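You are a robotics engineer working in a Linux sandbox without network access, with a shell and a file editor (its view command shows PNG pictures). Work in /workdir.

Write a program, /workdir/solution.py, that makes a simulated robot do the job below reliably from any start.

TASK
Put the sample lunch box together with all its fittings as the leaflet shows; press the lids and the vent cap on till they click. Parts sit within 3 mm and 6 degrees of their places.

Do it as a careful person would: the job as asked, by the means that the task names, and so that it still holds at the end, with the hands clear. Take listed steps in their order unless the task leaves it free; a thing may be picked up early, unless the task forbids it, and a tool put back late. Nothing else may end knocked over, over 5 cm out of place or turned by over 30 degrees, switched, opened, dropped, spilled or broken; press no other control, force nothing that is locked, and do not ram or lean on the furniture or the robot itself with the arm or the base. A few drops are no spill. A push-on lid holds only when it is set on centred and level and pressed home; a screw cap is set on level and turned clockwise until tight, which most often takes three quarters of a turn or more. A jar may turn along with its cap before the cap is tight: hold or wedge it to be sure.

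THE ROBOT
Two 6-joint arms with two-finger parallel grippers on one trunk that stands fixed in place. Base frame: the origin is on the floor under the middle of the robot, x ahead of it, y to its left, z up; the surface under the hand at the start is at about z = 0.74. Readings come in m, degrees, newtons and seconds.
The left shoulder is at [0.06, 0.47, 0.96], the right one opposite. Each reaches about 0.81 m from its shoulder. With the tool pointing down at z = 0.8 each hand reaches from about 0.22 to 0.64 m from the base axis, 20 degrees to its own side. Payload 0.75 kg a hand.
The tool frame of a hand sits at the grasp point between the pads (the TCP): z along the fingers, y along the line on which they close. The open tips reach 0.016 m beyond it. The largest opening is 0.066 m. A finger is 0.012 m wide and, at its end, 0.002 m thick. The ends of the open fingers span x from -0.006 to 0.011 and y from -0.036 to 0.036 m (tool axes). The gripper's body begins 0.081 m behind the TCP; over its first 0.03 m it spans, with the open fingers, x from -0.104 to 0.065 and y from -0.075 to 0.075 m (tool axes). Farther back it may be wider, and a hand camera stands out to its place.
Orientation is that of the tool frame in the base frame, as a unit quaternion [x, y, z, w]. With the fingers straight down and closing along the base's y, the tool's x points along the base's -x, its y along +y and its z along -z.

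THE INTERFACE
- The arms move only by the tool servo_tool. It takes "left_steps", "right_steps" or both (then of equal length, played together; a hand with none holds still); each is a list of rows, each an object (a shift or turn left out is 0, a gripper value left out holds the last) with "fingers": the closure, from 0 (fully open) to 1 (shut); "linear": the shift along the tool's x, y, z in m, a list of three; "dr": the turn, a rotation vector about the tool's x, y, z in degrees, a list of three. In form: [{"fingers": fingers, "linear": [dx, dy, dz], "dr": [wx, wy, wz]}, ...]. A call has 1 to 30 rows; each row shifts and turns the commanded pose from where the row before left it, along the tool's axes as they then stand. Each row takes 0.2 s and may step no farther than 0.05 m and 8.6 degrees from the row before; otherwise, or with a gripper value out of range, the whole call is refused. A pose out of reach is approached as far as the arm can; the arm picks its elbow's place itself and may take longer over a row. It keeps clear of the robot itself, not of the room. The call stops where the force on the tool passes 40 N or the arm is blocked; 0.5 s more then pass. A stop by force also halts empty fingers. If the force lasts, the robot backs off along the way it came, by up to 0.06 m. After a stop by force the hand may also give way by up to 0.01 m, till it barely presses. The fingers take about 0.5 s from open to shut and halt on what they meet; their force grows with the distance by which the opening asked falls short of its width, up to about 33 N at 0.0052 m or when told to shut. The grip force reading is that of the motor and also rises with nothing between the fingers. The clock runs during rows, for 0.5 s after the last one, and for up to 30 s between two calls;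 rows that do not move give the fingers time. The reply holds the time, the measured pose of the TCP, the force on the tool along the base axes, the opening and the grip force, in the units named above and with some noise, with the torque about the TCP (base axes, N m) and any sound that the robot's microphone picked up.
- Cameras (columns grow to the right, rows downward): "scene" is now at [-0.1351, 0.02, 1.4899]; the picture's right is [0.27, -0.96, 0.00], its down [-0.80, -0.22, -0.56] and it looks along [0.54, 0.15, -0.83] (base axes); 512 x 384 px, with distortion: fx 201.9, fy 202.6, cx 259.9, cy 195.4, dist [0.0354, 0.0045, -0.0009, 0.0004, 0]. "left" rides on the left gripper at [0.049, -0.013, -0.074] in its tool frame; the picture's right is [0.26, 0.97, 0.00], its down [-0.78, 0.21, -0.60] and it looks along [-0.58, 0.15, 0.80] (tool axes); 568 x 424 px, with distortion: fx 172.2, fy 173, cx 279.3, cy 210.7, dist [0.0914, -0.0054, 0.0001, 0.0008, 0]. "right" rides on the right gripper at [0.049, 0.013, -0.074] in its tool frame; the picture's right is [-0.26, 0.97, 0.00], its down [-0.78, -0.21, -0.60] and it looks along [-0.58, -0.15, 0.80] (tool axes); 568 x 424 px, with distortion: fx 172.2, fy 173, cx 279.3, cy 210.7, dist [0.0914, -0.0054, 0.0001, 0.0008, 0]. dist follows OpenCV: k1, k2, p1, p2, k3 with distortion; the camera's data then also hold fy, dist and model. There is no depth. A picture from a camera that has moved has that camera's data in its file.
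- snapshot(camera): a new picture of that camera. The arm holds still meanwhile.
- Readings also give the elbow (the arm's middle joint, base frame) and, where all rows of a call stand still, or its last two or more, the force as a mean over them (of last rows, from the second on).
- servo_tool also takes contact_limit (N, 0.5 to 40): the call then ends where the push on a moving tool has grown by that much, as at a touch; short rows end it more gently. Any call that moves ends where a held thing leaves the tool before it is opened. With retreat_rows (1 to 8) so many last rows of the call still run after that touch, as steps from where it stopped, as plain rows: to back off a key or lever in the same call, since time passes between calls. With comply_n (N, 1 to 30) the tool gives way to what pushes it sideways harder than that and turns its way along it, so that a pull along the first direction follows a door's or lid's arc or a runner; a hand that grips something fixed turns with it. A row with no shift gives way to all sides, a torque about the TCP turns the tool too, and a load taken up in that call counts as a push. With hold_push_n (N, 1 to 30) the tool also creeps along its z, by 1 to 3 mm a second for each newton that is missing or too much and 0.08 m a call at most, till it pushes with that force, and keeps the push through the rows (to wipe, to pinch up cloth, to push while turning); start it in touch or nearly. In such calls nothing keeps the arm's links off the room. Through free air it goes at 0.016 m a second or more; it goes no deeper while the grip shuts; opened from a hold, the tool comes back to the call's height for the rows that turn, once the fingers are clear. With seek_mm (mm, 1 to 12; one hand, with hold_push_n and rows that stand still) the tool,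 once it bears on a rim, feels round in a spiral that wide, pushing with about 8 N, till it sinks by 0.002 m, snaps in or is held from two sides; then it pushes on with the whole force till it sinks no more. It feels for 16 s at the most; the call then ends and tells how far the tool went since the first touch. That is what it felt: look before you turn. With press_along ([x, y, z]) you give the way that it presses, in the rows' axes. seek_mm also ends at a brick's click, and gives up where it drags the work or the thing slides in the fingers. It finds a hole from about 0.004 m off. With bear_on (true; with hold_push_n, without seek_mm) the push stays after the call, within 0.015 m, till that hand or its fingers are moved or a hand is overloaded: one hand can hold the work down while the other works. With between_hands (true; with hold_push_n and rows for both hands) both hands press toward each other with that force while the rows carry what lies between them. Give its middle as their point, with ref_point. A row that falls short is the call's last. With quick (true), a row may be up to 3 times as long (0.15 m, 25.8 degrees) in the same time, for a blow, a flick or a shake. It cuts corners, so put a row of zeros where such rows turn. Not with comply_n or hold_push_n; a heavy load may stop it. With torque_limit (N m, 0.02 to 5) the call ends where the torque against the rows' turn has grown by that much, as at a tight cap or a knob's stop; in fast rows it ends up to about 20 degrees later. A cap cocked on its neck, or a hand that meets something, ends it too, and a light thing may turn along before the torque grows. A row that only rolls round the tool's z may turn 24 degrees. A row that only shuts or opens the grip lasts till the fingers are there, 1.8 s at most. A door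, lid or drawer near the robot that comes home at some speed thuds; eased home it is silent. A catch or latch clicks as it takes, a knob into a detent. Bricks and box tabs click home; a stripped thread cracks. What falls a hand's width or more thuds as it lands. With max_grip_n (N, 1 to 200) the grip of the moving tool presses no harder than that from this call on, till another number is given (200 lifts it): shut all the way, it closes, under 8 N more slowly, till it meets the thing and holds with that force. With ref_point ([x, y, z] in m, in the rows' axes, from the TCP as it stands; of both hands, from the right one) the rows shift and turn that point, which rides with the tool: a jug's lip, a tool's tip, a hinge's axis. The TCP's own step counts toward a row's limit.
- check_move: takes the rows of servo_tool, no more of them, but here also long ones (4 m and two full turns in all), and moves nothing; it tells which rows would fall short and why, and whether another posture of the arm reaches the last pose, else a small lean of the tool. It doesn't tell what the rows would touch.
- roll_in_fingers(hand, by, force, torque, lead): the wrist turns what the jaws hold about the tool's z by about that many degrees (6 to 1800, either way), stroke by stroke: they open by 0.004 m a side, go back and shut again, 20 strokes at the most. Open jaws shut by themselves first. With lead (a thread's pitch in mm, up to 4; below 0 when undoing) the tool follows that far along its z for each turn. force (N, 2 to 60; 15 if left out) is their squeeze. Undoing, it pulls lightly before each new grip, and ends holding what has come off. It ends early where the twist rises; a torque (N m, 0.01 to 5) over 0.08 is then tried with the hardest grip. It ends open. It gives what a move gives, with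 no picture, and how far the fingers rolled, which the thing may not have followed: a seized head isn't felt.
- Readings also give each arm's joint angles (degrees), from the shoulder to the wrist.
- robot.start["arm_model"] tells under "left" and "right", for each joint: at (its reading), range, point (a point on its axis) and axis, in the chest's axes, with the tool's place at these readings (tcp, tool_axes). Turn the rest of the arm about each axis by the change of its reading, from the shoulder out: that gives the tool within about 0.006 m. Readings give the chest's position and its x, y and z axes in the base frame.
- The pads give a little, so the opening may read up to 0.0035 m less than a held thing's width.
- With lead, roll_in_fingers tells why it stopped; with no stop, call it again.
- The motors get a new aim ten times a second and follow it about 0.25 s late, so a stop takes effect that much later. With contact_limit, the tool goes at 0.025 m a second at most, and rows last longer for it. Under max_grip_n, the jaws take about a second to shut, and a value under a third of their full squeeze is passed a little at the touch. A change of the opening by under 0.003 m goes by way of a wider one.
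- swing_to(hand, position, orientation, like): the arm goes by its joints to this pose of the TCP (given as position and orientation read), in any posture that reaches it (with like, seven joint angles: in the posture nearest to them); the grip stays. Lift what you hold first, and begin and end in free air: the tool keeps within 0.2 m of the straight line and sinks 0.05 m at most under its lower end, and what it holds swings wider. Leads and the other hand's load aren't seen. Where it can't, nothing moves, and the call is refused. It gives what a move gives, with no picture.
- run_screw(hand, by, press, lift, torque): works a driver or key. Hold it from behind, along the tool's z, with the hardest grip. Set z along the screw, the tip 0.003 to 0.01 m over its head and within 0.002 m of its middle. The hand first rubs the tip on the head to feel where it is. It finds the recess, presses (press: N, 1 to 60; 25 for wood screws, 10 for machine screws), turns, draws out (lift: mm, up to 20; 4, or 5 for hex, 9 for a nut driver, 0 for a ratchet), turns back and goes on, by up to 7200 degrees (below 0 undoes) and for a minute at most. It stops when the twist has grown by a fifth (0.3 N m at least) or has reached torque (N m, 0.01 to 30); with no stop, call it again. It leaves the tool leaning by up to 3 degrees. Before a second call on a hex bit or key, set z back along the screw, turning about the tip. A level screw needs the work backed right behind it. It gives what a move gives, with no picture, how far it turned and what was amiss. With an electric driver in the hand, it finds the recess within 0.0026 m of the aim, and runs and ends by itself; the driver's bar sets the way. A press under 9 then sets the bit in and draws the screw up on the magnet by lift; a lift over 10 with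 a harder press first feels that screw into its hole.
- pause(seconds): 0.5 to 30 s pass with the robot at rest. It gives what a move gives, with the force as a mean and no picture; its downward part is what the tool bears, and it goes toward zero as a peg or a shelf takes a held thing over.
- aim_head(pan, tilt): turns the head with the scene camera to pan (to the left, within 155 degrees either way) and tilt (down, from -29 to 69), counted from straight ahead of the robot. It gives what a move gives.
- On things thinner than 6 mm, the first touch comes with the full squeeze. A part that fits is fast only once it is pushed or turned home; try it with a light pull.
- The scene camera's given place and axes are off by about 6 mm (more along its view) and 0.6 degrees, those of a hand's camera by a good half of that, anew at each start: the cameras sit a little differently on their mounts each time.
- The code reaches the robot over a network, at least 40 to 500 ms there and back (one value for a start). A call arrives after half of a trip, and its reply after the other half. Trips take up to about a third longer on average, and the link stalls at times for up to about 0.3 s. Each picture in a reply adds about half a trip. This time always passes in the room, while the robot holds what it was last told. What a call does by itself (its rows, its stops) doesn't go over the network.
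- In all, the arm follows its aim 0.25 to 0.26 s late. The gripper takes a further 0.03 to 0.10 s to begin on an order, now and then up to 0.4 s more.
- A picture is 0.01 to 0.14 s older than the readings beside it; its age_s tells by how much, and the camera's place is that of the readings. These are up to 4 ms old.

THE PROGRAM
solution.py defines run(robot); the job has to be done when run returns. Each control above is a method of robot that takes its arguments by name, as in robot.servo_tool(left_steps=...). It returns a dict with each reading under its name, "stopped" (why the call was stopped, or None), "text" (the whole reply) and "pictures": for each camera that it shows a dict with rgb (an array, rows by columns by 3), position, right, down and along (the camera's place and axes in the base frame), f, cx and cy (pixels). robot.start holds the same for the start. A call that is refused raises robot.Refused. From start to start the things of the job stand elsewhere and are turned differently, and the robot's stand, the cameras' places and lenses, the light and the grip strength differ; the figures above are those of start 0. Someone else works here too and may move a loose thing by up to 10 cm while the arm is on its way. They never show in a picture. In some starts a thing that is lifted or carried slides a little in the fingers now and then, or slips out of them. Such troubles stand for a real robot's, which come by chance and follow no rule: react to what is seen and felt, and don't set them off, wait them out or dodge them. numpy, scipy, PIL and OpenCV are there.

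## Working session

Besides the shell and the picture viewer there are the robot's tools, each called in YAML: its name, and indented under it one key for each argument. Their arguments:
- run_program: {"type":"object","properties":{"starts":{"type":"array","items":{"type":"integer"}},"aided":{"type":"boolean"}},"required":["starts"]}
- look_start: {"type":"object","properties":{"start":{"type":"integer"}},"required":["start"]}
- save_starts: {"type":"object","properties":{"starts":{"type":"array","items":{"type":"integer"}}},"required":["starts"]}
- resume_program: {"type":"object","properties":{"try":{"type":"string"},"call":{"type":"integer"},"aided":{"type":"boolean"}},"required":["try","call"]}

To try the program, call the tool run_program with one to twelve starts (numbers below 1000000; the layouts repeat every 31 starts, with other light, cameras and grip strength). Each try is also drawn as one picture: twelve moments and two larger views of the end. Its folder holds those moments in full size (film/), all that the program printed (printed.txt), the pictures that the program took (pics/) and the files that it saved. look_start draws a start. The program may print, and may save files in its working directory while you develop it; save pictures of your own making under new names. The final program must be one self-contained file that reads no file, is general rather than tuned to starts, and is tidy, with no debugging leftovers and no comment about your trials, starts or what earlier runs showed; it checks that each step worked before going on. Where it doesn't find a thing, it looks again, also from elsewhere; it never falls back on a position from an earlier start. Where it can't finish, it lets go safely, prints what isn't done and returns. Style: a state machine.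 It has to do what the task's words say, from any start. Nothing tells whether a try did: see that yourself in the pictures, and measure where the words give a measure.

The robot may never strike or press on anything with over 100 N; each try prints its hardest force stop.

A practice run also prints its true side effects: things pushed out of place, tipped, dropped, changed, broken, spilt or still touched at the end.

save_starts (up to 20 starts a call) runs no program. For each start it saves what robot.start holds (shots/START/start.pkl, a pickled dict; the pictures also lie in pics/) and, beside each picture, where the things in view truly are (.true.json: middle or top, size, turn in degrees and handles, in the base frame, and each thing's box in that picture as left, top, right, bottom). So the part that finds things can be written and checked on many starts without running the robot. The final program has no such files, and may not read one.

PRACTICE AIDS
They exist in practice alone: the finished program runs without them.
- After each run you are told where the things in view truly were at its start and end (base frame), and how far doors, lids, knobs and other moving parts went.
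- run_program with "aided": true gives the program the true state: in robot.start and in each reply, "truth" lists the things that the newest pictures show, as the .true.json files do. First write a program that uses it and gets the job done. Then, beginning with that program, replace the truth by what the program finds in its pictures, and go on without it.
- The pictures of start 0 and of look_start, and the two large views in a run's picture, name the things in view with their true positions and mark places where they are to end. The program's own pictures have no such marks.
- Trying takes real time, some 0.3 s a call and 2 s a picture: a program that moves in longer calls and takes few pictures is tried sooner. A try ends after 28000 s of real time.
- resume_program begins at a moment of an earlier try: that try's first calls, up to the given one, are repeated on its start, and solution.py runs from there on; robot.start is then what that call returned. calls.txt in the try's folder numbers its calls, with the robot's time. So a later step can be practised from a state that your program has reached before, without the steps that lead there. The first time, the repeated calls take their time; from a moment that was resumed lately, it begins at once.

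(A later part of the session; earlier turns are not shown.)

```bash
cd /workdir && cat src/n_job.py
```

```text
# ---------------------------------------------------------------- the state machine

State = Enum("State", "CALIBRATE CHOOSE SEARCH INSPECT PLAN APPROACH DRAG PICK HAND_OVER LAY_DOWN BRING LOWER PRESS "
                      "RELEASE CHECK NUDGE RECOVER FINISH END")


class Job:
    """Each state is a method of the same name, which does one step and gives the next state."""

    SURVEY = ((305, 180, -12, 15), (370, 120, -4, -20), (490, 190, 8, 30), (440, 320, -4, 0))
    CALIBRATION = ((0, 0, 220, 66), (-30, -65, 200, 66), (30, -130, 200, 50), (0, 0, 160, 66), (30, 65, 200, 40),
                   (-30, 130, 200, 66))
    FEELING = [(0, 0)] * 3 + [(0, 0.9), (0.9, 0), (0, -0.9), (-0.9, 0),
                              (1.2, 1.2), (-1.2, -1.2), (1.2, -1.2), (-1.2, 1.2)]
    PATIENCE = 10

    def __init__(self, robot):
        self.robot = robot
        self.arms = [Arm(robot, "left"), Arm(robot, "right")]
        self.bench = Bench()
        self.hands = Hands(self.arms, self.bench)
        self.calibrated = self.ribs_known = False
        self.part = self.origin = self.route = self.arm = self.trouble = self.missing = None
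        self.setbacks = self.tries = 0

    def run(self):
        state = State.CALIBRATE
        while state is not State.END:
            try:
                state = getattr(self, state.name.lower())()
            except (Trouble, self.robot.Refused) as trouble:
                self.trouble, self.setbacks = trouble, self.setbacks + 1
                state = State.RECOVER if self.setbacks < self.PATIENCE + 4 else State.FINISH

    def survey(self, aside=0.0):
        """Pictures of the whole table, each with the arm that took it."""
        shots = []
        for arm, (x, y, tilt, roll) in itertools.product(self.arms[::-1], self.SURVEY):
            pose = shift(x, 20 + (y + aside) * arm.outward, 1025) @ spin(Y, 180 - tilt) @ spin(Z, roll * arm.outward)
            self.hands.go(arm, arm.angles_for(pose), WIDEST)
            shots.append((arm, arm.look().picture))
        return shots

    def calibrate(self):
        """Finds the box, calibrates both arms on it and on their fingers, and finds everything else."""
        bench, box = self.bench, self.bench.box
        for arm in self.arms:
            arm.swing(self.hands.home(arm))
        shots = self.survey(-30 * (self.setbacks % 3))
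        for arm in self.arms:
            arm.tint = table_tint(views_of(shot for shot in shots if shot[0] is arm))
        box.local = None
        box.pose = Finder(bench, views_of(shots)).roughly(box)
        calibration, close_shots, seen = Calibration(self.arms, box), [], []
        for arm, picture in shots:
            calibration.learn_fingers(arm, picture, WIDEST)
        for arm, (forearm, roll, distance, opening) in itertools.product(self.arms, self.CALIBRATION):
            angles, _ = viewpoint(arm, bench.room(), box.middle, distance, lambda angles, sights: (
                abs(angles[:, [3, 5]] - (forearm, roll)).sum(1) / 2 + 0.7 * angle_between(sights, -Z)
                + np.maximum(50 - angles[:, 2], 0)))
            self.hands.go(arm, angles, opening)
            close_shots.append((arm, arm.look().picture))
            calibration.learn_fingers(*close_shots[-1], arm.opening)
            seen.append(calibration.learn_box(*close_shots[-1], arm.opening))
            if seen[-3:].count(False) == 3 or seen[-6:].count(False) > 3:
                raise Trouble("the box is not where it was")
        matchers = [Matcher(view, box.shape) for view in views_of(close_shots)]
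        box.pose = max((box.pose @ turned for turned in TWOFOLD), key=lambda pose: sum(
            matcher.refine(pose, pose, spread(1, 1, 1, 0.5, 0.5, 0.5)).support for matcher in matchers))
        Finder(bench, views_of(shots), box.middle, 420).take_stock()
        if len(bench.known()) < len(bench.things):
            Finder(bench, views_of(shots + self.survey(50)), box.middle, 420).take_stock()
        self.calibrated = True
        return State.CHOOSE

    def choose(self):
        """Takes up the first part that isn't fitted yet."""
        part = next((part for part in self.bench.parts if not part.fitted), None)
        if part is not self.part:
            self.part, self.setbacks = part, 0
        if part is None:
            return State.FINISH
        if self.missing or part.local is None:
            return State.SEARCH
        if isinstance(part.carrier, Arm):
            return State.BRING
        return State.INSPECT if part is self.bench.grooved else State.PLAN

    def search(self):
        """Looks for a thing around where it was, then over the whole table."""
        thing = self.missing or self.part
        if not any(finder.relocate(thing) for finder in self.finders(thing)):
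            raise Trouble(f"the {thing.name} is not to be found")
        self.missing = None
        return State.INSPECT if thing is self.part and (thing.round or not upright(thing.pose)) else State.CHOOSE

    def finders(self, thing):
        if thing.placed:
            middle = np.r_[thing.middle[:2], TABLE]
            views = [self.hands.view(middle, 230, -Z + 0.45 * side * Y + 0.2 * X) for side in (-1, 1)]
            yield Finder(self.bench, views, middle, 170)
        yield Finder(self.bench, views_of(self.survey(60 * (int(self.setbacks + 1) % 3 - 1))))

    def inspect(self):
        """Looks closely which way up a part lies."""
        part, before = self.part, self.part.pose
        along = turn(Z * heading(np.cross(Z, before[:3, 2]) if part.round else before[:3, 0])) @ X
        across = np.cross(Z, along)
        views = [self.hands.view(part.middle, 140, *(-Z + 0.65 * (end * along + side * across) for end in (-1, 1)))
                 for side in (-1, 1)]
        if not part.plate:
            views.append(self.hands.view(part.middle, 140, -Z))
        if not Finder(self.bench, views, part.middle, 50).relocate(part):
            raise Lost(part)
        if part.round:
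            read_mouth(part, views)
        if part is self.bench.grooved:
            self.find_ribs(views, before)
        return State.PLAN

    def find_ribs(self, views, before):
        """Ribs that don't show on the grooved divider are underneath."""
        part = self.part
        self.ribs_known = read_ribs(part, views)
        if not self.ribs_known and part.pose[2, 2] > 0.8:
            raise Trouble("the divider's ribs are not to be seen")
        if not self.ribs_known:
            part.pose = min(part.pose @ FLIPS, key=lambda pose: 3 * pose[2, 1] - pose[:3, 0] @ before[:3, 0])

    def plan(self):
        self.route = Planner(self.arms, self.bench, self.part).best()
        if np.isinf(self.route.cost):
            self.missing = self.part
            raise Trouble(f"the {self.part.name} is out of reach")
        self.arm = self.route.arm
        return State.APPROACH

    def approach(self):
        """Goes over the part and sees that it still lies as the plan has it."""
        arm, part, route = self.arm, self.part, self.route
        if part is self.bench.lid and route.way is Way.DIRECT:
            reach = Reach(arm, self.bench.room(part), part.goal, part.turns, [Grasp(*route.hold[:2], 0)], 3)
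            self.hands.go(arm, arm.angles_for(shift(z=25) @ part.goal @ reach.hold(0).pose), WIDEST)
            self.bench.require(arm.look(), self.bench.box, resting_doubt(SAME, 4, 3))
        planned = part.pose
        height = 45 if route.way is Way.DRAG else RISE
        self.hands.go(arm, arm.angles_for(shift(z=height) @ planned @ route.hold.pose), WIDEST)
        self.bench.require(arm.look(), part, resting_doubt(planned, 5, 5))
        if max(apart(planned, part.pose)) > 9:
            raise Trouble(f"the {part.name} lies differently")
        return State.DRAG if route.way is Way.DRAG else State.PICK

    def drag(self):
        self.hands.drag(self.arm, self.part, self.route.hold, self.route.spot)
        self.missing, self.setbacks = self.part, self.setbacks + 1
        return State.SEARCH if self.setbacks < self.PATIENCE else State.FINISH

    def pick(self):
        self.origin = self.part.pose
        self.hands.pick(self.arm, self.part, self.route.hold)
        return {Way.DIRECT: State.BRING, Way.HAND_OVER: State.HAND_OVER, Way.RELAY: State.LAY_DOWN}[self.route.way]

    def hand_over(self):
        if self.part is self.bench.grooved and not self.ribs_known:
            self.ribs_known = read_ribs(self.part, [self.hands.show_ribs(self.arm)])
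            if not self.ribs_known:
                raise Trouble("the divider's ribs are not to be seen")
            self.arm.note_hold()
        self.arm = self.hands.hand_over(self.arm)
        return State.BRING

    def lay_down(self):
        self.hands.lay_down(self.arm, self.route.spot)
        self.setbacks += 0.5
        return State.CHOOSE if self.setbacks < self.PATIENCE else State.FINISH

    def bring(self):
        self.hands.bring(self.arm)
        self.tries = 0
        return State.LOWER

    def lower(self):
        """Tries the seat; where the part is held up, it tries again a little to one side."""
        if self.tries == len(self.FEELING):
            raise Trouble(f"the {self.part.name} doesn't go into its place")
        self.tries += 1
        if not self.hands.lower(self.arm, shift(*self.FEELING[self.tries - 1])):
            return State.LOWER
        return State.PRESS if self.part.snaps else State.RELEASE

    def press(self):
        """Presses ever harder till the part clicks."""
        for force in (15, 22, 29, 35):
            if self.arm.clicks:
                break
            self.arm.push(force)
        return State.RELEASE if self.arm.clicks else State.LOWER

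    def release(self):
        self.hands.let_go(self.arm, self.part.base)
        self.part.pose = self.part.goal
        self.hands.rise(self.arm)
        return State.CHECK

    def check(self):
        """Sees whether the part sits in its seat."""
        bench, part = self.bench, self.part
        self.arm.grip(WIDEST)
        view = self.hands.view(part.middle, 150, -Z) if part.slides else self.arm.look()
        if part is not bench.lid:
            bench.refit(view, bench.landmark, resting_doubt(SAME, 4, 3))
        if not (bench.refit(view, part, resting_doubt(SAME, 1.5, 1.5)) or part.snaps
                or bench.refit(view, part, (3, 3, 3, 4, 4, 3))):
            raise Lost(part)
        distance, angle = apart(part.pose, part.goal)
        if part.slides and 1.3 + 0.15 * self.setbacks < max(distance, angle) < 4 and self.setbacks < self.PATIENCE:
            return State.NUDGE
        if not part.snaps and (distance > 2 + 0.25 * self.setbacks + part.plate or angle > 5):
            part.ride(None, part.pose)
            raise Trouble(f"the {part.name} doesn't sit well")
        part.fitted = True
        if part is bench.lid:
            bench.close()
        else:
            part.pose = between(part.goal, part.pose, 0.5)
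        return State.CHOOSE

    def nudge(self):
        self.plan()
        self.setbacks += 1
        self.hands.nudge(self.arm, self.part, self.route.hold)
        return State.RELEASE

    def recover(self):
        """Gets the hands clear and starts the part anew; a load is kept only while the box is looked for."""
        if isinstance(self.trouble, Lost):
            self.missing = self.trouble.thing
        for arm in sorted(self.arms, key=self.hands.holds):
            arm.anchored &= not isinstance(self.trouble, Halted)
            if arm.load is not None and not self.hands.holds(arm):
                self.missing = arm.load
            self.hands.withdraw(arm)
        if self.setbacks >= self.PATIENCE:
            return State.FINISH
        for arm in self.arms:
            if arm.load is not None and self.missing is not self.bench.landmark:
                self.arm, self.route, self.missing = arm, self.way_out(arm), arm.load
                return State.LAY_DOWN
        return State.CHOOSE if self.calibrated else State.CALIBRATE

    def way_out(self, arm):
        """The route to a free spot for an arm's load, or else back to where it was picked up."""
        route = cheapest(Planner(self.arms, self.bench, arm.load).ways_out(arm))
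        return route if np.isfinite(route.cost) else route._replace(spot=self.origin)

    def finish(self):
        """Lays down what is still held, clears the hands and tells what is left undone."""
        for arm in sorted(self.arms, key=self.hands.holds):
            try:
                self.hands.withdraw(arm)
                if arm.load is not None:
                    self.hands.lay_down(arm, self.way_out(arm).spot)
                self.hands.park(arm)
            except (Trouble, self.robot.Refused) as trouble:
                print(f"The {arm.side} arm is not parked: {trouble}.")
        undone = [part.name for part in self.bench.parts if not part.fitted]
        print(f"Not fitted: {', '.join(undone)}, as {self.trouble}." if undone else "The lunch box is put together.")
        return State.END


def run(robot):
    Job(robot).run()
```

```bash
cd /workdir && cat src/m_hands.py
```

```text
# ---------------------------------------------------------------- handling

class Hands:
    """What the two arms do with things."""

    DETOURS = sorted(itertools.product((0, 12, 25), (0, 5, 10, 16, 24, 34)), key=sum)
    # How far a load may be from where it was gripped, along and about the tool's axes.
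    GRIPPED = (1.4, 0.25, 0.6, 0.5, 0.9, 0.4)
    DROOPED = (1.5, 0.25, 2, 0.6, 3.5, 0.4)
    SLID = (4, 0.25, 4, 0.5, 8, 0.4)

    def __init__(self, arms, bench):
        self.arms, self.bench = arms, bench

    def other(self, arm):
        return self.arms[arm is self.arms[0]]

    @staticmethod
    def home(arm):
        return arm.angles_for(shift(330, 470 * arm.outward, 1030) @ DOWN)

    @staticmethod
    def hull(arm, opening=None):
        """Points on a hand and on its load, in the tool frame."""
        points = hand_points(max(arm.opening, opening or 0))
        return points if arm.load is None else np.r_[points, carry(arm.load.local, arm.load.shape.edges[::3, 0])]

    def park(self, arm):
        if abs(arm.angles - self.home(arm)).max() > 10:
            self.travel(arm, self.home(arm))

    def go(self, arm, angles, opening=None):
        """Takes one arm somewhere, with the other out of its way."""
        self.park(self.other(arm))
        self.travel(arm, angles, opening)

    def travel(self, arm, goal, opening=None):
        """Goes by the joints, in an arch that clears the things on the table and the other hand."""
        if not arm.anchored:
            arm.swing(np.clip(arm.angles, Linkage.LOW, Linkage.HIGH))
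        room, hull, other, start = self.bench.room(), self.hull(arm, opening), self.other(arm), arm.angles
        neighbour = cKDTree(np.r_[carry(other.pose, self.hull(other)), other.forearm(other.angles)])

        def path(shares, out, up):
            arch = np.sin(np.pi * shares)[:, None] * (out * arm.outward, -up, 0.6 * up, 0, 0.4 * up, 0)
            return np.clip(start + shares[:, None] * (goal - start) + arch, Linkage.LOW - 3, Linkage.HIGH + 3)

        def gap(angles):
            points = np.r_[carry(arm.pose_at(angles), hull[::3]), arm.forearm(angles)]
            return neighbour.query(points, distance_upper_bound=40)[0].min()

        shares = np.linspace(0, 1, int(abs(goal - start).max() / 3) + 12)[1:-1]
        margins = 22 * np.sin(np.pi * shares)
        for ends, detour in itertools.product((0, 0.15), self.DETOURS):
            stations = list(zip(path(shares, *detour), margins))
            sunk = np.array([shift(z=-margin) @ arm.pose_at(angles) for angles, margin in stations])
            if (room.clearance(sunk[abs(shares - 0.5) < 0.5 - ends], hull).min() > 0
                    and all(gap(angles) > 8 + margin for angles, margin in stations)):
                speed = abs(np.diff(path(shares, *detour), axis=0)).max(0) * len(shares)
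                arm.follow(path(eased(int(max(speed / (4.5, 4, 5, 7, 7, 7))) + 2), *detour), opening)
                arm.relax()
                return
        raise Trouble(f"the {arm.side} arm finds no free way")

    def view(self, target, distance, *sights):
        """A picture of a point, as nearly along one of the sights as a free hand can take it."""
        def wish(_, lines):
            return 2 * np.min([angle_between(lines, sight) for sight in sights], axis=0)

        room = self.bench.room()
        options = [(*viewpoint(arm, room, target, distance, wish), arm) for arm in self.arms if arm.load is None]
        angles, _, arm = min(options, key=lambda option: option[1] + 0.05 * norm(option[2].pose[:3, 3] - target))
        if angles is None:
            raise Trouble("no camera gets near enough")
        self.go(arm, angles, WIDEST)
        return arm.look()

    def rise(self, arm, height=RISE):
        """Goes straight up, as far of the height as the joints allow."""
        goals = [shift(z=height * share) @ arm.pose for share in (1, 0.8, 0.6, 0.4)]
        arm.line(next((goal for goal in goals if np.isfinite(strain(arm, goal, slack=3))), goals[-1]), pace=14)

    def withdraw(self, arm):
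        """Takes a hand away from whatever it is near, and opens it if it has lost its load."""
        if arm.load is not None and not self.holds(arm):
            self.let_go(arm, self.other(arm) if self.other(arm).load is arm.load else None)
        if arm.load is None and apart(arm.pose, self.other(arm).pose)[0] < 130:
            arm.line(arm.pose @ BACK_OFF)
        lowest = carry(arm.pose, self.hull(arm))[:, 2].min() - TABLE
        if lowest < RISE:
            self.rise(arm, RISE + 5 - lowest)

    def close_on(self, arm, thing, hold, way, doubt):
        """Closes in on a thing against the direction `way` and grips it; gives the pose in which it was last seen."""
        def above(height):
            return shift(*height * way) @ thing.pose @ hold.pose

        near = carry(inverse(hold.pose), thing.shape.edges[:, 0]) - TIP
        depth = (near[abs(near[:, 0]) < 25] @ (way @ above(0)[:3, :3])).max(initial=0) + 4
        hover = min(depth + 12, 40)
        room = self.bench.room(thing)
        openings = [min(hold.width + extra, WIDEST) for extra in (30, 16)]
        arm.line(above(hover), opening=next(
            (wide for wide in openings if room.clearance([above(hover)], hand_points(wide))[0] > 1), hold.opening))
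        self.bench.require(arm.look(), thing, doubt)
        arm.grip(hold.opening + 8 * isinstance(thing.carrier, Arm))
        arm.line(above(hover - 9), above(0), pace=8)
        if arm.short_of(above(0), way) > np.clip(depth / 3, 1.2, 3.2):
            arm.line(above(0), touching=True)
        if arm.short_of(above(0), way) > 3.5:
            raise Trouble(f"the fingers don't get down to the {thing.name}")
        arm.relax()
        arm.grip(0)
        seen, missed = thing.pose, to_twist(inverse(above(0)) @ arm.pose) * (1, 0, 1, 0, 1, 0)
        arm.load, arm.hold = thing, hold._replace(pose=squared(hold.pose) @ from_twist(missed))
        thing.carrier, thing.local = arm, inverse(arm.hold.pose)
        self.feel_load(arm)
        return seen

    def pick(self, arm, thing, hold):
        self.close_on(arm, thing, hold, Z, resting_doubt(thing.pose, 1.5, 1.2))
        self.rise(arm)
        self.see_load(arm, arm.look())

    @staticmethod
    def holds(arm):
        return arm.load is not None and max(arm.hold.width - 5, 0.4) < arm.opening < arm.hold.width + 3

    def feel_load(self, arm):
        if not self.holds(arm):
            raise Lost(arm.load)

    def see_load(self, arm, view):
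        """Looks how the load sits in the fingers; True if it has slid."""
        self.feel_load(arm)
        thing = arm.load
        thing.local = inverse(arm.hold.pose)
        tight = self.bench.fit(view, thing, self.DROOPED if thing.plate else self.GRIPPED)
        loose = self.bench.fit(view, thing, self.SLID)
        moved = norm(carry(loose.pose - tight.pose, thing.shape.corners), axis=1).max()
        slid = loose.support > max(tight.support + 0.14, 0.45) and moved > 1.5
        if slid or tight.support > 0.42:
            thing.pose = (loose if slid else tight).pose
            slid |= apart(thing.local, inverse(arm.hold.pose))[1] > 4
        if slid:
            arm.note_hold()
        return slid

    def orient(self, arm, place, turns):
        """Chooses which of some turns the load takes at a place, and how far the fingers can open there."""
        thing = arm.load
        grasp = Grasp(inverse(thing.local), arm.hold.width, 0)
        reaches = (Reach(arm, self.bench.room(thing), place, turns, [grasp], slack) for slack in (0, 2, 4, 6))
        reach = next((reach for reach in reaches if np.isfinite(reach.costs[0])), None)
        if reach is None:
            raise Trouble(f"the {thing.name} can't be set down as it is held")
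        arm.hold = reach.hold(0)._replace(pose=reach.turns[0] @ arm.hold.pose)
        thing.local = thing.local @ inverse(reach.turns[0])

    def let_go(self, arm, carrier=None):
        arm.load.ride(carrier, arm.load.pose)
        arm.load = None
        arm.relax()
        arm.grip(arm.hold.opening)

    def lay_down(self, arm, spot):
        thing = arm.load
        self.orient(arm, spot, thing.turns)
        self.go(arm, arm.angles_for(shift(z=RISE) @ spot @ inverse(thing.local)))
        self.see_load(arm, arm.look())
        arm.line(*(shift(z=height) @ spot @ inverse(thing.local) for height in (10, -1.5)), pace=10, touching=True)
        self.let_go(arm)
        thing.pose = spot
        self.rise(arm)

    def drag(self, arm, thing, hold, spot):
        """Pulls a thing along the table under the shut fingertips."""
        start, end = thing.pose @ hold.pose, spot @ hold.pose
        arm.line(shift(z=12) @ start, opening=0)
        arm.line(start, pace=5, touching=True, force=5)
        arm.line(shift(z=arm.short_of(start)) @ end, pace=5, touching=True, force=5)
        thing.pose = spot
        self.rise(arm, 45)

    def meet(self, giver, stations, costs):
        """Brings the other hand near the best of some poses that are given in the load's frame."""
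        taker, thing = self.other(giver), giver.load
        place, index = meeting(giver, taker, self.bench.room(), stations, costs)
        self.go(giver, giver.angles_for(place @ inverse(thing.local)))
        self.see_load(giver, giver.look())
        self.travel(taker, taker.angles_for(place @ stations[index] @ BACK_OFF), 50)
        return index

    def show_ribs(self, giver):
        """A picture of the grooved divider's far side, taken by the other hand."""
        taker, thing = self.other(giver), giver.load
        stations = np.array([shift(0, 4, 17.5) @ spin(Z, side) @ spin(X, 90) @ spin(Z, roll) @ shift(z=-125)
                             @ spin(X, -22) @ inverse(taker.mount)
                             for side in (-30, -15, 15, 30) for roll in range(0, 360, 36)])
        self.meet(giver, stations, np.zeros(len(stations)))
        view = taker.look()
        if not self.bench.refit(view, thing, (3, 3, 3, 1, 1, 1)):
            raise Trouble(f"the {taker.side} hand doesn't see the {thing.name}")
        return view

    def hand_over(self, giver):
        """Passes the load to the other hand, in a grasp by which it can be fitted."""
        taker, thing = self.other(giver), giver.load
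        put = Reach(taker, self.bench.room(), thing.goal, thing.turns, thing.grasps)
        usable = np.flatnonzero(np.isfinite(put.costs))
        holds = [hold._replace(pose=turned @ hold.pose) for hold in map(put.hold, usable) for turned in thing.turns]
        costs = np.repeat(put.costs[usable], len(thing.turns))
        hold = holds[self.meet(giver, np.array([hold.pose for hold in holds]), costs)]
        if not self.bench.refit(taker.look(), thing, (3, 3, 3, 1, 1, 1)):
            raise Trouble(f"the {taker.side} hand doesn't see the {thing.name}")
        hold = hold._replace(opening=hold.width + 10)
        self.close_on(taker, thing, hold, -taker.pose[:3, 2], (1.5, 1.5, 1.5, 0.5, 0.5, 0.5))
        giver.load = None
        giver.grip(giver.hold.width + 16)
        giver.line(giver.pose @ BACK_OFF, pace=12)
        self.park(giver)
        self.see_load(taker, taker.look())
        return taker

    def over_seat(self, arm, height, offset=SAME):
        return shift(z=height) @ arm.load.goal @ offset @ inverse(arm.load.local)

    def bring(self, arm):
        """Takes the load to just above where it begins to touch its seat."""
        thing = arm.load
        self.orient(arm, thing.goal, thing.turns)
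        arm.clicks = 0
        self.go(arm, arm.angles_for(self.over_seat(arm, RISE)))
        self.aim(arm, (6, 6, 0.7, 0.4, 0.4, 4))
        entry = max(thing.entries, key=lambda entry: arm.linkage.margin(arm.angles_for(self.over_seat(arm, 50, entry))))
        arm.line(*(self.over_seat(arm, height, entry) for height in (RISE, thing.lead + 11)), pace=14)

    def aim(self, arm, doubt):
        """Looks at the load and at the box, which only its lid hides."""
        view = arm.look()
        if self.see_load(arm, view):
            self.orient(arm, arm.load.goal, SAME[None])
        if arm.load is not self.bench.lid:
            self.bench.require(view, self.bench.landmark, doubt)

    def lower(self, arm, offset):
        """Sets the load into its seat; False if it is held up on the way."""
        thing = arm.load
        arm.line(self.over_seat(arm, thing.lead + 10), pace=14)
        self.aim(arm, (2.5, 2.5, 0.6, 0.3, 0.3, 1.5))
        arm.line(self.over_seat(arm, thing.lead + 2, offset), pace=5)
        for height in [*np.arange(thing.lead - 7, 4, -14), -1.5]:
            arm.line(self.over_seat(arm, height, offset), pace=5, touching=True)
            self.feel_load(arm)
            allowed = 7 if thing.plate and height < 0 else 4.8 if thing.snaps else 3.2
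            if arm.short_of(self.over_seat(arm, max(height, 0))) > allowed:
                return False
        if not thing.snaps:
            self.centre(arm, self.over_seat(arm, 0, offset))
        return True

    @staticmethod
    def centre(arm, pose):
        """Takes the hand, at the height that it has, as exactly over a pose as the joints' friction lets it."""
        for _ in range(3):
            goal = shift(z=arm.short_of(pose)) @ pose
            if norm(carry(goal - arm.pose, TIP)) > 0.5:
                arm.line(goal, touching=True)

    def nudge(self, arm, thing, hold):
        """Shifts a thing that lies in its seat by as much as it has been seen to be off."""
        off = inverse(thing.pose) @ thing.goal
        self.go(arm, arm.angles_for(shift(z=RISE) @ thing.pose @ hold.pose), WIDEST)
        goal = self.close_on(arm, thing, hold, Z, resting_doubt(SAME, 1.5, 1.2)) @ off @ inverse(thing.local)
        for height in (3, -1):
            arm.line(shift(z=height) @ goal, pace=5, touching=True)
        self.centre(arm, goal)
```

```bash
cd /workdir && cat src/i_planning.py; cat src/c_parts.py
```

```text
# ---------------------------------------------------------------- planning

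RISE = 70.0
CRAMP = np.array([np.inf, 25, 14, 0, 5, 0, 0, 0])
Hold = namedtuple("Hold", "pose width opening")
Route = namedtuple("Route", "cost way arm hold spot")
Way = Enum("Way", "DIRECT HAND_OVER RELAY DRAG")
NO_ROUTE = Route(np.inf, None, None, None, None)


def cheapest(routes):
    return min(routes, key=lambda route: route.cost, default=NO_ROUTE)


def strain(arm, tools, *others, slack=0.0):
    """How awkward tool poses are for an arm that must also get straight to the other poses."""
    first, cost = arm.angles_for(tools), 0
    for angles in (first, *map(arm.angles_for, others)):
        margin = arm.linkage.margin(angles)
        fine = (margin > -slack) & (abs(angles - first).max(-1) < 70)
        cost = cost + np.where(fine, np.maximum(20 - margin, 0) ** 2 / 60 + 3 * np.maximum(4 - margin, 0), np.inf)
    return cost


class Reach:
    """What each grasp costs an arm that holds a thing at a pose, in the best of the thing's turns."""

    def __init__(self, arm, room, pose, turns, grasps, slack=0.0):
        self.grasps = grasps
        tools = pose @ turns[:, None] @ np.array([grasp.pose for grasp in grasps])
        costs = strain(arm, tools, shift(z=RISE) @ tools, slack=slack / 2)
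        costs[tools[..., 2, 2] >= -0.45] = np.inf
        widths, clearances = np.array([grasp.width for grasp in grasps]), np.zeros(costs.shape, int)
        for width in set(widths):
            chosen = np.isfinite(costs) & (widths == width)
            clearances[chosen] = room.clearance(shift(z=slack) @ tools[chosen], hand_points(width + 3 - slack))
        costs += CRAMP[clearances] + [grasp.cost / 2 for grasp in grasps]
        best = costs.argmin(0), np.arange(len(widths))
        self.costs, self.turns, self.clearances = costs[best], turns[best[0]], clearances[best]

    def hold(self, index):
        grasp = self.grasps[index]
        return Hold(self.turns[index] @ grasp.pose, grasp.width, min(grasp.width + 3 + self.clearances[index], WIDEST))


class Planner:
    """Finds the cheapest way to get a part from where it lies into its seat."""

    def __init__(self, arms, bench, thing):
        self.arms, self.bench, self.thing, self.room = arms, bench, thing, bench.room(thing)
        held = [grasp._replace(pose=squared(grasp.pose)) for grasp in thing.grasps]
        self.puts = {arm: Reach(arm, self.room, thing.goal, thing.turns, held).costs for arm in arms}
        self.passing = self.passing_costs()

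    def passing_costs(self):
        """What it costs to hand the part over from each grasp to each other; upright parts need no hand-over."""
        thing = self.thing
        fingers = np.array([carry(grasp.pose, [TIP, -30 * Z]) for grasp in thing.grasps])
        if not (thing.plate or thing.toppled):
            return np.full((len(fingers),) * 2, np.inf)
        if thing.round:
            ways = fingers[:, 0] - fingers[:, 1]
            return np.where(np.outer(ways[:, 2], ways[:, 2]) < 0, 100, np.inf)
        spacing = fingers[..., 0].min(1)[:, None] - fingers[..., 0].max(1)
        spacing = np.maximum(spacing, spacing.T)
        return np.where(spacing > (50 if thing.plate else 35), 60 + np.maximum(72 - spacing, 0), np.inf)

    def reach(self, arm, pose):
        return Reach(arm, self.room, pose, self.thing.turns, self.thing.grasps)

    def best(self):
        route = self.onward(self.thing.pose)
        if route.cost > (130 if self.thing.plate else 65):
            route = cheapest([route, *self.relays()])
        if route.cost > (200 if self.thing.plate else 80):
            route = cheapest([route, *self.drags()])
        return route

    def onward(self, pose):
        """The best route from a pose on which the part isn't laid down again."""
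        routes = []
        for arm, other in (self.arms, self.arms[::-1]):
            pick = self.reach(arm, pose)
            for way, costs in ((Way.DIRECT, pick.costs + self.puts[arm]),
                               (Way.HAND_OVER, pick.costs + (self.passing + self.puts[other]).min(1))):
                routes.append(Route(costs.min(), way, arm, pick.hold(costs.argmin()), None))
        return cheapest(routes)

    def elbow_room(self, poses):
        """How far the part would be, at each pose, from anything but bare table."""
        free = self.bench.bare & (self.room.heights(GRID)[..., 0] == 0)
        distances = CELL * cv2.distanceTransform(free.astype(np.uint8), cv2.DIST_L2, 3)
        points = np.array([carry(pose, self.thing.shape.edges[::4, 0]) for pose in poses])
        return distances[cells_of(points)].min(1)

    def spots(self, lie, count=24):
        """Places on the table between the arms where the part can lie in some way."""
        places = np.array(list(itertools.product(range(250, 560, 15), range(-210, 300, 15),
                                                 range(0, 360, 360 if self.thing.round and upright(lie) else 30))))
        poses = np.array([on_table(*place) @ lie for place in places])
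        room = self.elbow_room(poses)
        costs = np.where(room > 9, norm(places[:, :2] - (320, 0), axis=1) - 4 * np.minimum(room, 28), np.inf)
        for _ in range(count):
            if np.isfinite(costs.min()):
                yield poses[costs.argmin()]
                costs[norm(places - places[costs.argmin()], axis=1) < 40] = np.inf

    def relays(self):
        """Routes by way of a spot on the table."""
        thing = self.thing
        picks = {arm: self.reach(arm, thing.pose) for arm in self.arms}
        picks = {arm: pick for arm, pick in picks.items() if np.isfinite(pick.costs.min())}
        lies = thing.lies if thing.toppled else [thing.grounded(thing.settled(thing.pose))]
        for spot in itertools.chain(*map(self.spots, lies)) if picks else ():
            onward = self.onward(spot).cost
            for arm, pick in picks.items():
                costs = pick.costs + self.reach(arm, spot).costs + 30 + onward
                yield Route(costs.min(), Way.RELAY, arm, pick.hold(costs.argmin()), spot)

    def ways_out(self, arm):
        """Routes on which the arm that holds the part gets rid of it, if need be askew and just above the table."""
        thing, grasp = self.thing, Grasp(inverse(self.thing.local), arm.hold.width, 0)
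        hanging = DOWN @ thing.local
        for penalty, attitude in ((0, thing.settled(hanging)), (700, thing.pose), (900, hanging)):
            lie = thing.grounded(attitude)
            drop = max(-carry(lie @ grasp.pose, hand_points(grasp.width))[:, 2].min(), 0)
            for spot in self.spots(shift(z=drop) @ lie):
                cost = Reach(arm, self.room, spot, thing.turns, [grasp]).costs[0] + 40 * drop
                yield Route(cost + (penalty or min(self.onward(spot).cost, 500)), Way.RELAY, arm, None, spot)

    def trailing(self, point, step):
        """Where the part ends when it is pulled by one of its points."""
        lever = (point - self.thing.middle) * (1, 1, 0)
        skew = wrap(heading(lever) - heading(step))
        tow = norm(lever) + self.thing.shape.radius ** 2 / (3 * norm(lever) + 1e-6)
        left = 2 * np.degrees(np.arctan(np.tan(np.radians(skew / 2)) * np.exp(-norm(step) / tow)))
        return shift(*point + step) @ spin(Z, left - skew) @ shift(*-point) @ self.thing.pose

    def pulls(self):
        """Pulls that bring the part within reach: their cost, the point, its step and the part's last pose."""
        thing, firm = self.thing, self.bench.room(*self.bench.parts)
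        inner = 0.9 * thing.shape.edges[::4, 0] + 0.1 * thing.shape.middle
        summit = np.r_[thing.middle[:2], carry(thing.pose, thing.shape.corners)[:, 2].max()]
        points = summit[None] if thing.toppled else carry(thing.pose, np.reshape(thing.touches, (-1, 3)))
        for point, bearing, length in itertools.product(points, range(0, 360, 15), (45, 75, 110)):
            step, lever = length * turn(Z * bearing) @ X, point - thing.middle
            swept = np.array([shift(z=2) @ self.trailing(point, share * step) for share in np.linspace(0.2, 1, 5)])
            spot, middles = self.trailing(point, step), swept[:, 0] @ np.r_[thing.shape.middle, 1]
            if (point[2] < points[:, 2].mean() - 1 or lever @ unit(step) < -5 or firm.clearance(swept, inner).min() == 0
                    or middles.min() < min(thing.middle[0], 310)):
                continue
            onward = min(self.onward(spot).cost, 130 + min(self.reach(arm, spot).costs.min() for arm in self.arms))
            bumps = (self.room.clearance(swept, inner) == 0).sum() + 2 * (self.elbow_room([spot])[0] == 0)
            if np.isfinite(onward):
                yield onward + 12 * bumps + length / 20 + apart(spot, thing.pose)[1] / 2, point, step, spot

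    def drags(self):
        """Routes on which the shut fingertips first pull the part along the table."""
        fist = hand_points(0)
        for (cost, point, step, spot), arm in itertools.product(self.pulls(), self.arms):
            tools = shift(*point) @ BEARINGS @ shift(*-TIP - 4.5 * Z)
            ends = spot @ inverse(self.thing.pose) @ tools
            costs = strain(arm, tools, shift(z=45) @ tools, ends, shift(z=45) @ ends) + 40 * (1 + tools[:, 2, 2])
            for poses in (tools, ends, shift(*step / 2) @ tools):
                fine = np.isfinite(costs)
                costs[fine] += 2 * CRAMP[self.room.clearance(shift(z=2) @ poses[fine], fist)]
            hold = Hold(inverse(self.thing.pose) @ tools[costs.argmin()], 0, 0)
            yield Route(45 + cost + costs.min() / 2, Way.DRAG, arm, hold, spot)


ATTITUDES = np.array([pose_of(rotation, 0) for rotation in Rotation.random(2500, 0).as_matrix()])
BACK_OFF = shift(z=-55)


def meeting(giver, taker, room, stations, costs):
    """A pose in the air for the giver's load, and the best of the taker's poses that are given in its frame."""
    held, hand = inverse(giver.load.local), hand_points(30)
    giving = cKDTree(carry(held, hand_points(giver.opening + 16)))
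    swept = np.r_[hand, carry(BACK_OFF, hand)]
    gaps = np.array([giving.query(carry(pose, swept))[0].min() for pose in stations])
    costs = costs + np.where(gaps > 14, np.maximum(45 - gaps, 0), np.inf)
    chosen = np.argsort(costs)[:min(140, np.isfinite(costs).sum())]
    places = np.concatenate([shift(*spot) @ ATTITUDES for spot in itertools.product((320, 380), (-50, 50), (900, 960))])

    def effort(arm, tools):
        outside = -tools[..., 1, 2] * arm.outward
        twisted = np.maximum(abs(arm.angles_for(tools)[..., 3]) - 45, 0)
        crossing = np.where(outside > -0.1, 30 * np.maximum(0.4 - outside, 0), np.inf)
        return strain(arm, tools, tools @ BACK_OFF) + twisted / 4 + crossing

    giver_costs = effort(giver, places @ held)
    some = np.argsort(giver_costs)[:2500]
    places = places[some]
    totals = giver_costs[some, None] + effort(taker, places[:, None] @ stations[chosen]) + costs[chosen]
    for flat in np.argsort(totals, axis=None)[:min(500, np.isfinite(totals).sum())]:
        place, index = places[flat // len(chosen)], chosen[flat % len(chosen)]
        tools = [shift(z=-20) @ place @ pose @ back for pose in (held, stations[index]) for back in (SAME, BACK_OFF)]
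        if room.clearance(tools, hand).min() == Room.MARGINS[-1]:
            return place, index
    raise Trouble(f"the hands can't meet at the {giver.load.name}")


# ---------------------------------------------------------------- the hand

WIDEST, TIP = 66.0, np.array([2.9, 0, 11.5])
# Sections of a finger in the tool frame: z, both ends in x, and both faces counted from the pad.
FINGER = [(16, -1.7, 7.6, 0.0, 2.35), (-21.2, -15.1, 15.4, 3.8, 18.1), (-36, -20.4, 22, 5.25, 24.5),
          (-57.5, -28.2, 22, 7.4, 27), (-81, -28, 18, 7.4, 27)]
# The spans in x, y and z of the gripper's rail, its camera, the housing opposite and the wrist.
BODY = [((-24, 23), (-80, 80), (-100, -73)), ((23, 68), (-27, 27), (-95, -70)),
        ((-112, -30), (-25, 25), (-138, -93)), ((-45, 45), (-45, 45), (-170, -130))]


def finger_sections(side, opening):
    return np.array([[(x, side * (opening / 2 + out), z) for x, out in
                      ((back, inner), (front, inner), (front, outer), (back, outer))]
                     for z, back, front, inner, outer in FINGER])


def fingers_shape(opening):
    solids, edges = [], []
    for side in (-1, 1):
        sections = finger_sections(side, opening)
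        solids += [Solid(np.concatenate(sections[:2])), Solid(np.concatenate(sections[1:]))]
        edges += [edge(sections[0, 0], sections[3, 0], -side * Y, -X, 2.5)[1:-1],
                  edge(sections[0, 2], sections[1, 2], side * Y, X, 1.5)[1:-5],
                  edge(sections[0, 0], sections[0, 1], -side * Y, Z, 1.5)[1:-1]]
    return Shape("black", solids, edges)


def hand_points(opening):
    """Points on the surface of the fingers and of the gripper's body."""
    points = []
    for side in (-1, 1):
        sections = finger_sections(side, opening)
        rims = np.concatenate([np.linspace(a, b, count, endpoint=False)
                               for a, b, count in zip(sections, sections[1:], (9, 3, 3, 2))])
        points.append(np.linspace(rims, np.roll(rims, -1, 1), 3, endpoint=False).reshape(-1, 3))
    for spans in BODY:
        grid = np.array(list(itertools.product(*(np.linspace(a, b, (b - a) // 12 + 2) for a, b in spans))))
        points.append(grid[np.isclose(grid[..., None], spans).sum((1, 2)) >= 2])
    return np.concatenate(points)


Grasp = namedtuple("Grasp", "pose width cost")


def pinches(point, across, inward, width, sweep=50, leans=(0,), cost=0):
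    """Grasps that close along `across`, with the tips as deep as `point`, tilted in many ways."""
    grasps = []
    for side, tilt, lean in itertools.product((1, -1), range(-sweep, sweep + 1, 5), leans):
        upright = pose_of(np.c_[np.cross(side * across, inward), side * across, inward], point)
        corner = 4.5 * np.cos(np.radians(tilt)) + 4.7 * abs(np.sin(np.radians(tilt)))
        pose = upright @ shift(z=-corner) @ spin(X, lean) @ spin(Y, tilt) @ shift(*-TIP)
        grasps.append(Grasp(pose, width, cost + (tilt / 15) ** 2 + 2 * abs(lean)))
    return grasps


def squared(tool):
    """A tool pose in a thing's frame, once the pads have set the thing's walls straight between them."""
    across = tool[:3, 1]
    return righting(carry(tool, TIP), across, across * (Z if abs(across[2]) > 0.5 else X + Y)) @ tool


# ---------------------------------------------------------------- the kit

SAME = np.eye(4)
TWOFOLD = [SAME, spin(Z, 180)]
FLIPS = TWOFOLD + [shift(z=34.9) @ spin(axis, 180) for axis in (X, Y)]
ROUND = [spin(Z, angle) for angle in range(0, 360, 10)]
SIDEWAYS = spin(X, 90), spin(X, -90)


def upright(pose):
    return abs(pose[2, 2]) > 0.998


def resting_doubt(pose, sideways, yaw):
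    """How far a thing may be from where it is thought to rest: shifts, then turns."""
    height, tilt = (0.6, 0.35) if upright(pose) else (2.5, 3)
    return sideways, sideways, height, tilt, tilt, yaw


class Thing:
    """A thing on the table, on another thing or in a hand.

    `turns` leave it looking the same. It stands upright or has tipped over in one of the ways `tips`.
    It belongs at `seat` on `base`, which it begins to touch `lead` above that place; on its way there
    it passes the box's rim displaced by one of the `entries`. It `snaps` into its seat, or `slides` about
    in it, or neither. It can be pulled along by the points `touches`.
    """

    def __init__(self, name, shape, turns=(SAME,), tips=(), grasps=(), touches=(), base=None, seat=None,
                 lead=0.0, entries=(SAME,), snaps=False, slides=False, bulk=None, plate=False):
        self.name, self.shape, self.bulk, self.turns = name, shape, bulk or shape, np.array(turns)
        self.lies = [SAME] + [self.grounded(tip) for tip in tips]
        self.grasps, self.touches, self.plate, self.round = grasps, touches, plate, turns is ROUND
        self.base, self.seat, self.lead, self.entries = base, seat, lead, entries
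        self.snaps, self.slides = snaps, slides
        self.carrier = self.local = None
        self.fitted = False

    def flipped(self, pose, axis, angle=180):
        """A pose turned about one of the thing's own axes through its middle."""
        return pose @ shift(*self.shape.middle) @ spin(axis, angle) @ shift(*-self.shape.middle)

    def lookalikes(self, pose):
        """The poses that a rough one may stand for: a slim thing can have any face up, a broad one doesn't roll."""
        if self.round or self.plate:
            return [pose]
        if np.ptp(self.shape.corners[:, 1]) > 30:
            return [self.flipped(pose, X, -heading(pose[2, 2:0:-1]))]
        return [self.flipped(self.flipped(pose, Z, end), X, roll) for end in (0, 180) for roll in range(0, 360, 90)]

    def settled(self, pose):
        """The attitude in which the thing is laid down from a pose: upright, or a plate on its nearest face."""
        attitudes = [lie @ turned for lie in self.lies for turned in self.turns] if self.plate else [SAME]
        return max(attitudes, key=lambda attitude: attitude[2, :3] @ pose[2, :3])

    def grounded(self, attitude):
        middle = carry(attitude, self.shape.middle)
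        lowest = carry(attitude, self.shape.corners)[:, 2].min(initial=attitude[2, 3])
        return shift(-middle[0], -middle[1], -lowest) @ attitude

    def levelled(self, pose, floor):
        """A nearly upright pose made quite upright, and set onto the floor if it is near it."""
        if not upright(pose):
            return pose
        middle = carry(pose, self.shape.middle)
        level = righting(middle, pose[:3, 2], Z * pose[2, 2]) @ pose
        standing = shift(*middle[:2], floor) @ self.grounded(level)
        return standing if apart(standing, level)[0] < 7 else level

    @property
    def placed(self):
        return self.local is not None and (not isinstance(self.carrier, Thing) or self.carrier.placed)

    @property
    def pose(self):
        return self.local if self.carrier is None else self.carrier.pose @ self.local

    @pose.setter
    def pose(self, pose):
        self.local = pose if self.carrier is None else inverse(self.carrier.pose) @ pose

    def ride(self, carrier, pose):
        self.carrier = carrier
        self.pose = pose

    @property
    def middle(self):
        return carry(self.pose, self.shape.middle)

    @property
    def toppled(self):
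        return not self.plate and self.pose[2, 2] < 0.7

    @property
    def goal(self):
        return self.base.pose @ self.seat


def box_shape():
    half_x, half_y, top, wall = 94.65, 62.65, 61.8, 2.4
    solids = [block((-half_x, half_x), (-half_y, half_y), (1.4, 3)), block((86, 92.5), (-6, 6), (3, 38))]
    edges = []
    for side in (-1, 1):
        solids += [block((-half_x, half_x), (side * half_y, side * (half_y - wall)), (1.4, top)),
                   block((side * half_x, side * (half_x - wall)), (-half_y, half_y), (1.4, top))]
        solids += [block((end * 87, end * 92.5), (side * 28.7, side * 31.7), (3, 51)) for end in (-1, 1)]
        for out, half, along in ((side * Y, half_y, X * (half_x - 7)), (side * X, half_x, Y * (half_y - 7))):
            for middle, first, second in ((out * half + Z * top, Z, out), (out * (half - wall) + Z * top, Z, -out),
                                          (out * half + Z * 1.4, -Z, out)):
                edges.append(edge(middle - along, middle + along, first, second, 2.0))
        seat = np.array([51, side * 29, 9])
        edges += [ring(seat, 18.5, 36, side=-1), ring(seat, 21.4, 36)]
    return Shape("green", solids, edges)


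def divider_holder():
    return Thing("divider holder", Shape("wood", [block((-70, 70), (-42.5, 42.5), (0, 17))]), TWOFOLD)


def numeral_rack():
    foot = block((-100, 100), (-57.5, 57.5), (0, 17))
    rows = [block((x - 9, x + 9), (-51, 51), (17, 80)) for x in (-80, 0, 80)]
    return Thing("numeral rack", Shape("wood", [foot]), TWOFOLD, bulk=Shape("wood", [foot] + rows))


def grooved_divider(box):
    shape = Shape("white", [block((-59.4, 59.4), (-2, 2), (0, 35))]
                  + [block((side * 2.6, side * 4.8), (2, 7), (12, 34)) for side in (-1, 1)], grazing=0)
    grasps = []
    for x in (-40, -28, -17, 17, 28, 40):
        grasps += pinches((x, 0, 24), Y, -Z, 4, cost=abs(x) / 8)
        grasps += pinches((x, -1.7, 17.5), Z, -Y, 35) + pinches((x, 4.5, 17.5), Z, Y, 35)
    return Thing("grooved divider", shape, tips=SIDEWAYS, grasps=grasps,
                 touches=[(x, y, 17.5) for x in (-45, 45) for y in (-2, 2)], base=box,
                 seat=shift(8, 0, 4) @ spin(Z, 90), lead=35, entries=(spin(Z, 21), spin(Z, -21)), plate=True)


def short_divider(box):
    grasps = [grasp for x in (-30, -15, 0, 15, 30) for grasp in pinches((x, 0, 24), Y, -Z, 4, cost=abs(x) / 8)]
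    grasps += [grasp for x in (-30, 30) for grasp in pinches((x, -1.7, 17.5), Z, -Y, 35)]
    shape = Shape("yellow", [block((-48.6, 48.6), (-2, 2), (0, 34.8))], grazing=0)
    return Thing("short divider", shape, FLIPS, tips=SIDEWAYS[:1], grasps=grasps,
                 touches=[(x, y, 17.5) for x in (-35, 35) for y in (-2, 2)],
                 base=box, seat=shift(-42.6, 0, 4), lead=35, entries=(shift(4),), plate=True)


def pot(box, colour, y):
    shape = Shape(colour, [drum((17.9, 1.5), (17.9, 28))], marks=[ring(28 * Z, 16.3, 48, side=-1)],
                  grazing=0, glossy=True)
    grasps = pinches((0, 0, 18), Y, -Z, 36) + pinches((0, 0, 12), Y, Z, 36, 125)
    return Thing(colour + " pot", shape, ROUND, SIDEWAYS[:1], grasps, base=box, seat=shift(51, y, 4), lead=5)


def pot_lid(base):
    shape = Shape(base.shape.colour, [drum((20.4, 0.3), (20.4, 10.6), (19.3, 11.6))])
    grasps = pinches((0, 0, 3), Y, -Z, 41) + pinches((0, 0, 8.5), Y, Z, 41, 125)
    return Thing(base.name + " lid", shape, ROUND, grasps=grasps, touches=[(0, 0, 11.6)], base=base,
                 seat=shift(z=20), lead=8, snaps=True)


def cutlery_rest(box):
    def solids(top):
        return [block((-90.6, 90.6), (-28, 28), (1, 3)),
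                *(block(xs, (-28, 28), (3, top)) for xs in ((-90.6, -73), (73, 90.6))),
                *(block((-73, 73), ys, (3, top)) for ys in ((-28, -25.9), (-1.2, 1.2), (25.9, 28)))]

    grasps = [grasp for x in range(-75, 76, 25) for grasp in pinches((x, 0, 1.5), Y, -Z, 56, cost=abs(x) / 8)]
    return Thing("cutlery rest", Shape("white", solids(9)), TWOFOLD, grasps=grasps, touches=[(-82, 0, 9), (82, 0, 9)],
                 base=box, seat=shift(z=39), lead=23, bulk=Shape("white", solids(11)))


def cutlery(name, colour, head, rest, y):
    handle = Solid([(x, side * half, z) for x in (-68.5, 10.4) for side in (-1, 1)
                    for half, z in ((4.9, 0.3), (5.95, 1.3), (5.95, 12), (4.85, 13))])
    grasps = []
    for x in (-50, -35, -20, -5):
        cost = abs(x + 17) / 6
        grasps += pinches((x, 0, 4.6), Y, -Z, 12, leans=(-20, -10, 0, 10, 20), cost=cost)
        grasps += pinches((x, 0, 7.4), Y, -Z, 12, cost=cost + 20) + pinches((x, 0, 9), Y, Z, 12, cost=cost)
        grasps += pinches((x, -2, 6.6), Z, -Y, 13, cost=cost) + pinches((x, 2, 6.6), Z, Y, 13, cost=cost)
    return Thing(name, Shape(colour, [handle] + head), tips=SIDEWAYS, grasps=grasps,
                 touches=[(-60, 0, 13), (0, 0, 13)], base=rest, seat=shift(-0.7, y, 4), lead=5, slides=True)


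def box_lid(box):
    shape = Shape("green", [block((-98.6, 98.6), (-66.7, 66.7), (0.6, 8.8)), drum((20.5, 8.8), (20.5, 26)),
                            drum((4, 26), (4, 35.1), sides=12)])
    grasps = [grasp for angle in range(0, 180, 15) for grasp in pinches((0, 0, 13), turn(Z * angle) @ Y, -Z, 41, 60)]
    return Thing("box lid", shape, TWOFOLD, grasps=grasps, touches=[(-85, 0, 8.8), (85, 0, 8.8)],
                 base=box, seat=shift(z=55), lead=7, snaps=True)


def vent_cap(lid):
    shape = Shape("red", [drum((9.85, 0.3), (9.85, 15), (8.75, 16))])
    grasps = pinches((0, 0, 5), Y, -Z, 20) + pinches((0, 0, 9), Y, Z, 20, 125)
    return Thing("vent cap", shape, ROUND, SIDEWAYS[:1], grasps, touches=[(0, 0, 16)], base=lid,
                 seat=shift(z=26), lead=9, snaps=True)


def fittings(box):
    """The parts that go into and onto the box, in the leaflet's order."""
    pots = [pot(box, "orange", -29), pot(box, "purple", 29)]
    rest, lid = cutlery_rest(box), box_lid(box)
    spoon = cutlery("spoon", "blue", [loft((10.4, 5.1, 1, 11.3), (38, 4, 1, 5.5)), drum(
        (5.7, 1), (11.35, 6), (11.35, 7), sides=20, middle=51.2, stretch=1.65)], rest, -13.6)
    fork = cutlery("fork", "pink", [loft((10.4, 5.2, 1, 11.9), (33.2, 4.2, 1, 5.2)), loft(
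        (33.2, 4.2, 1, 5.2), (42.6, 10.2, 1, 5.2), (70.1, 10.2, 1, 5.2))], rest, 13.6)
    return [grooved_divider(box), short_divider(box), *pots, *map(pot_lid, pots), rest, spoon, fork, lid, vent_cap(lid)]
```

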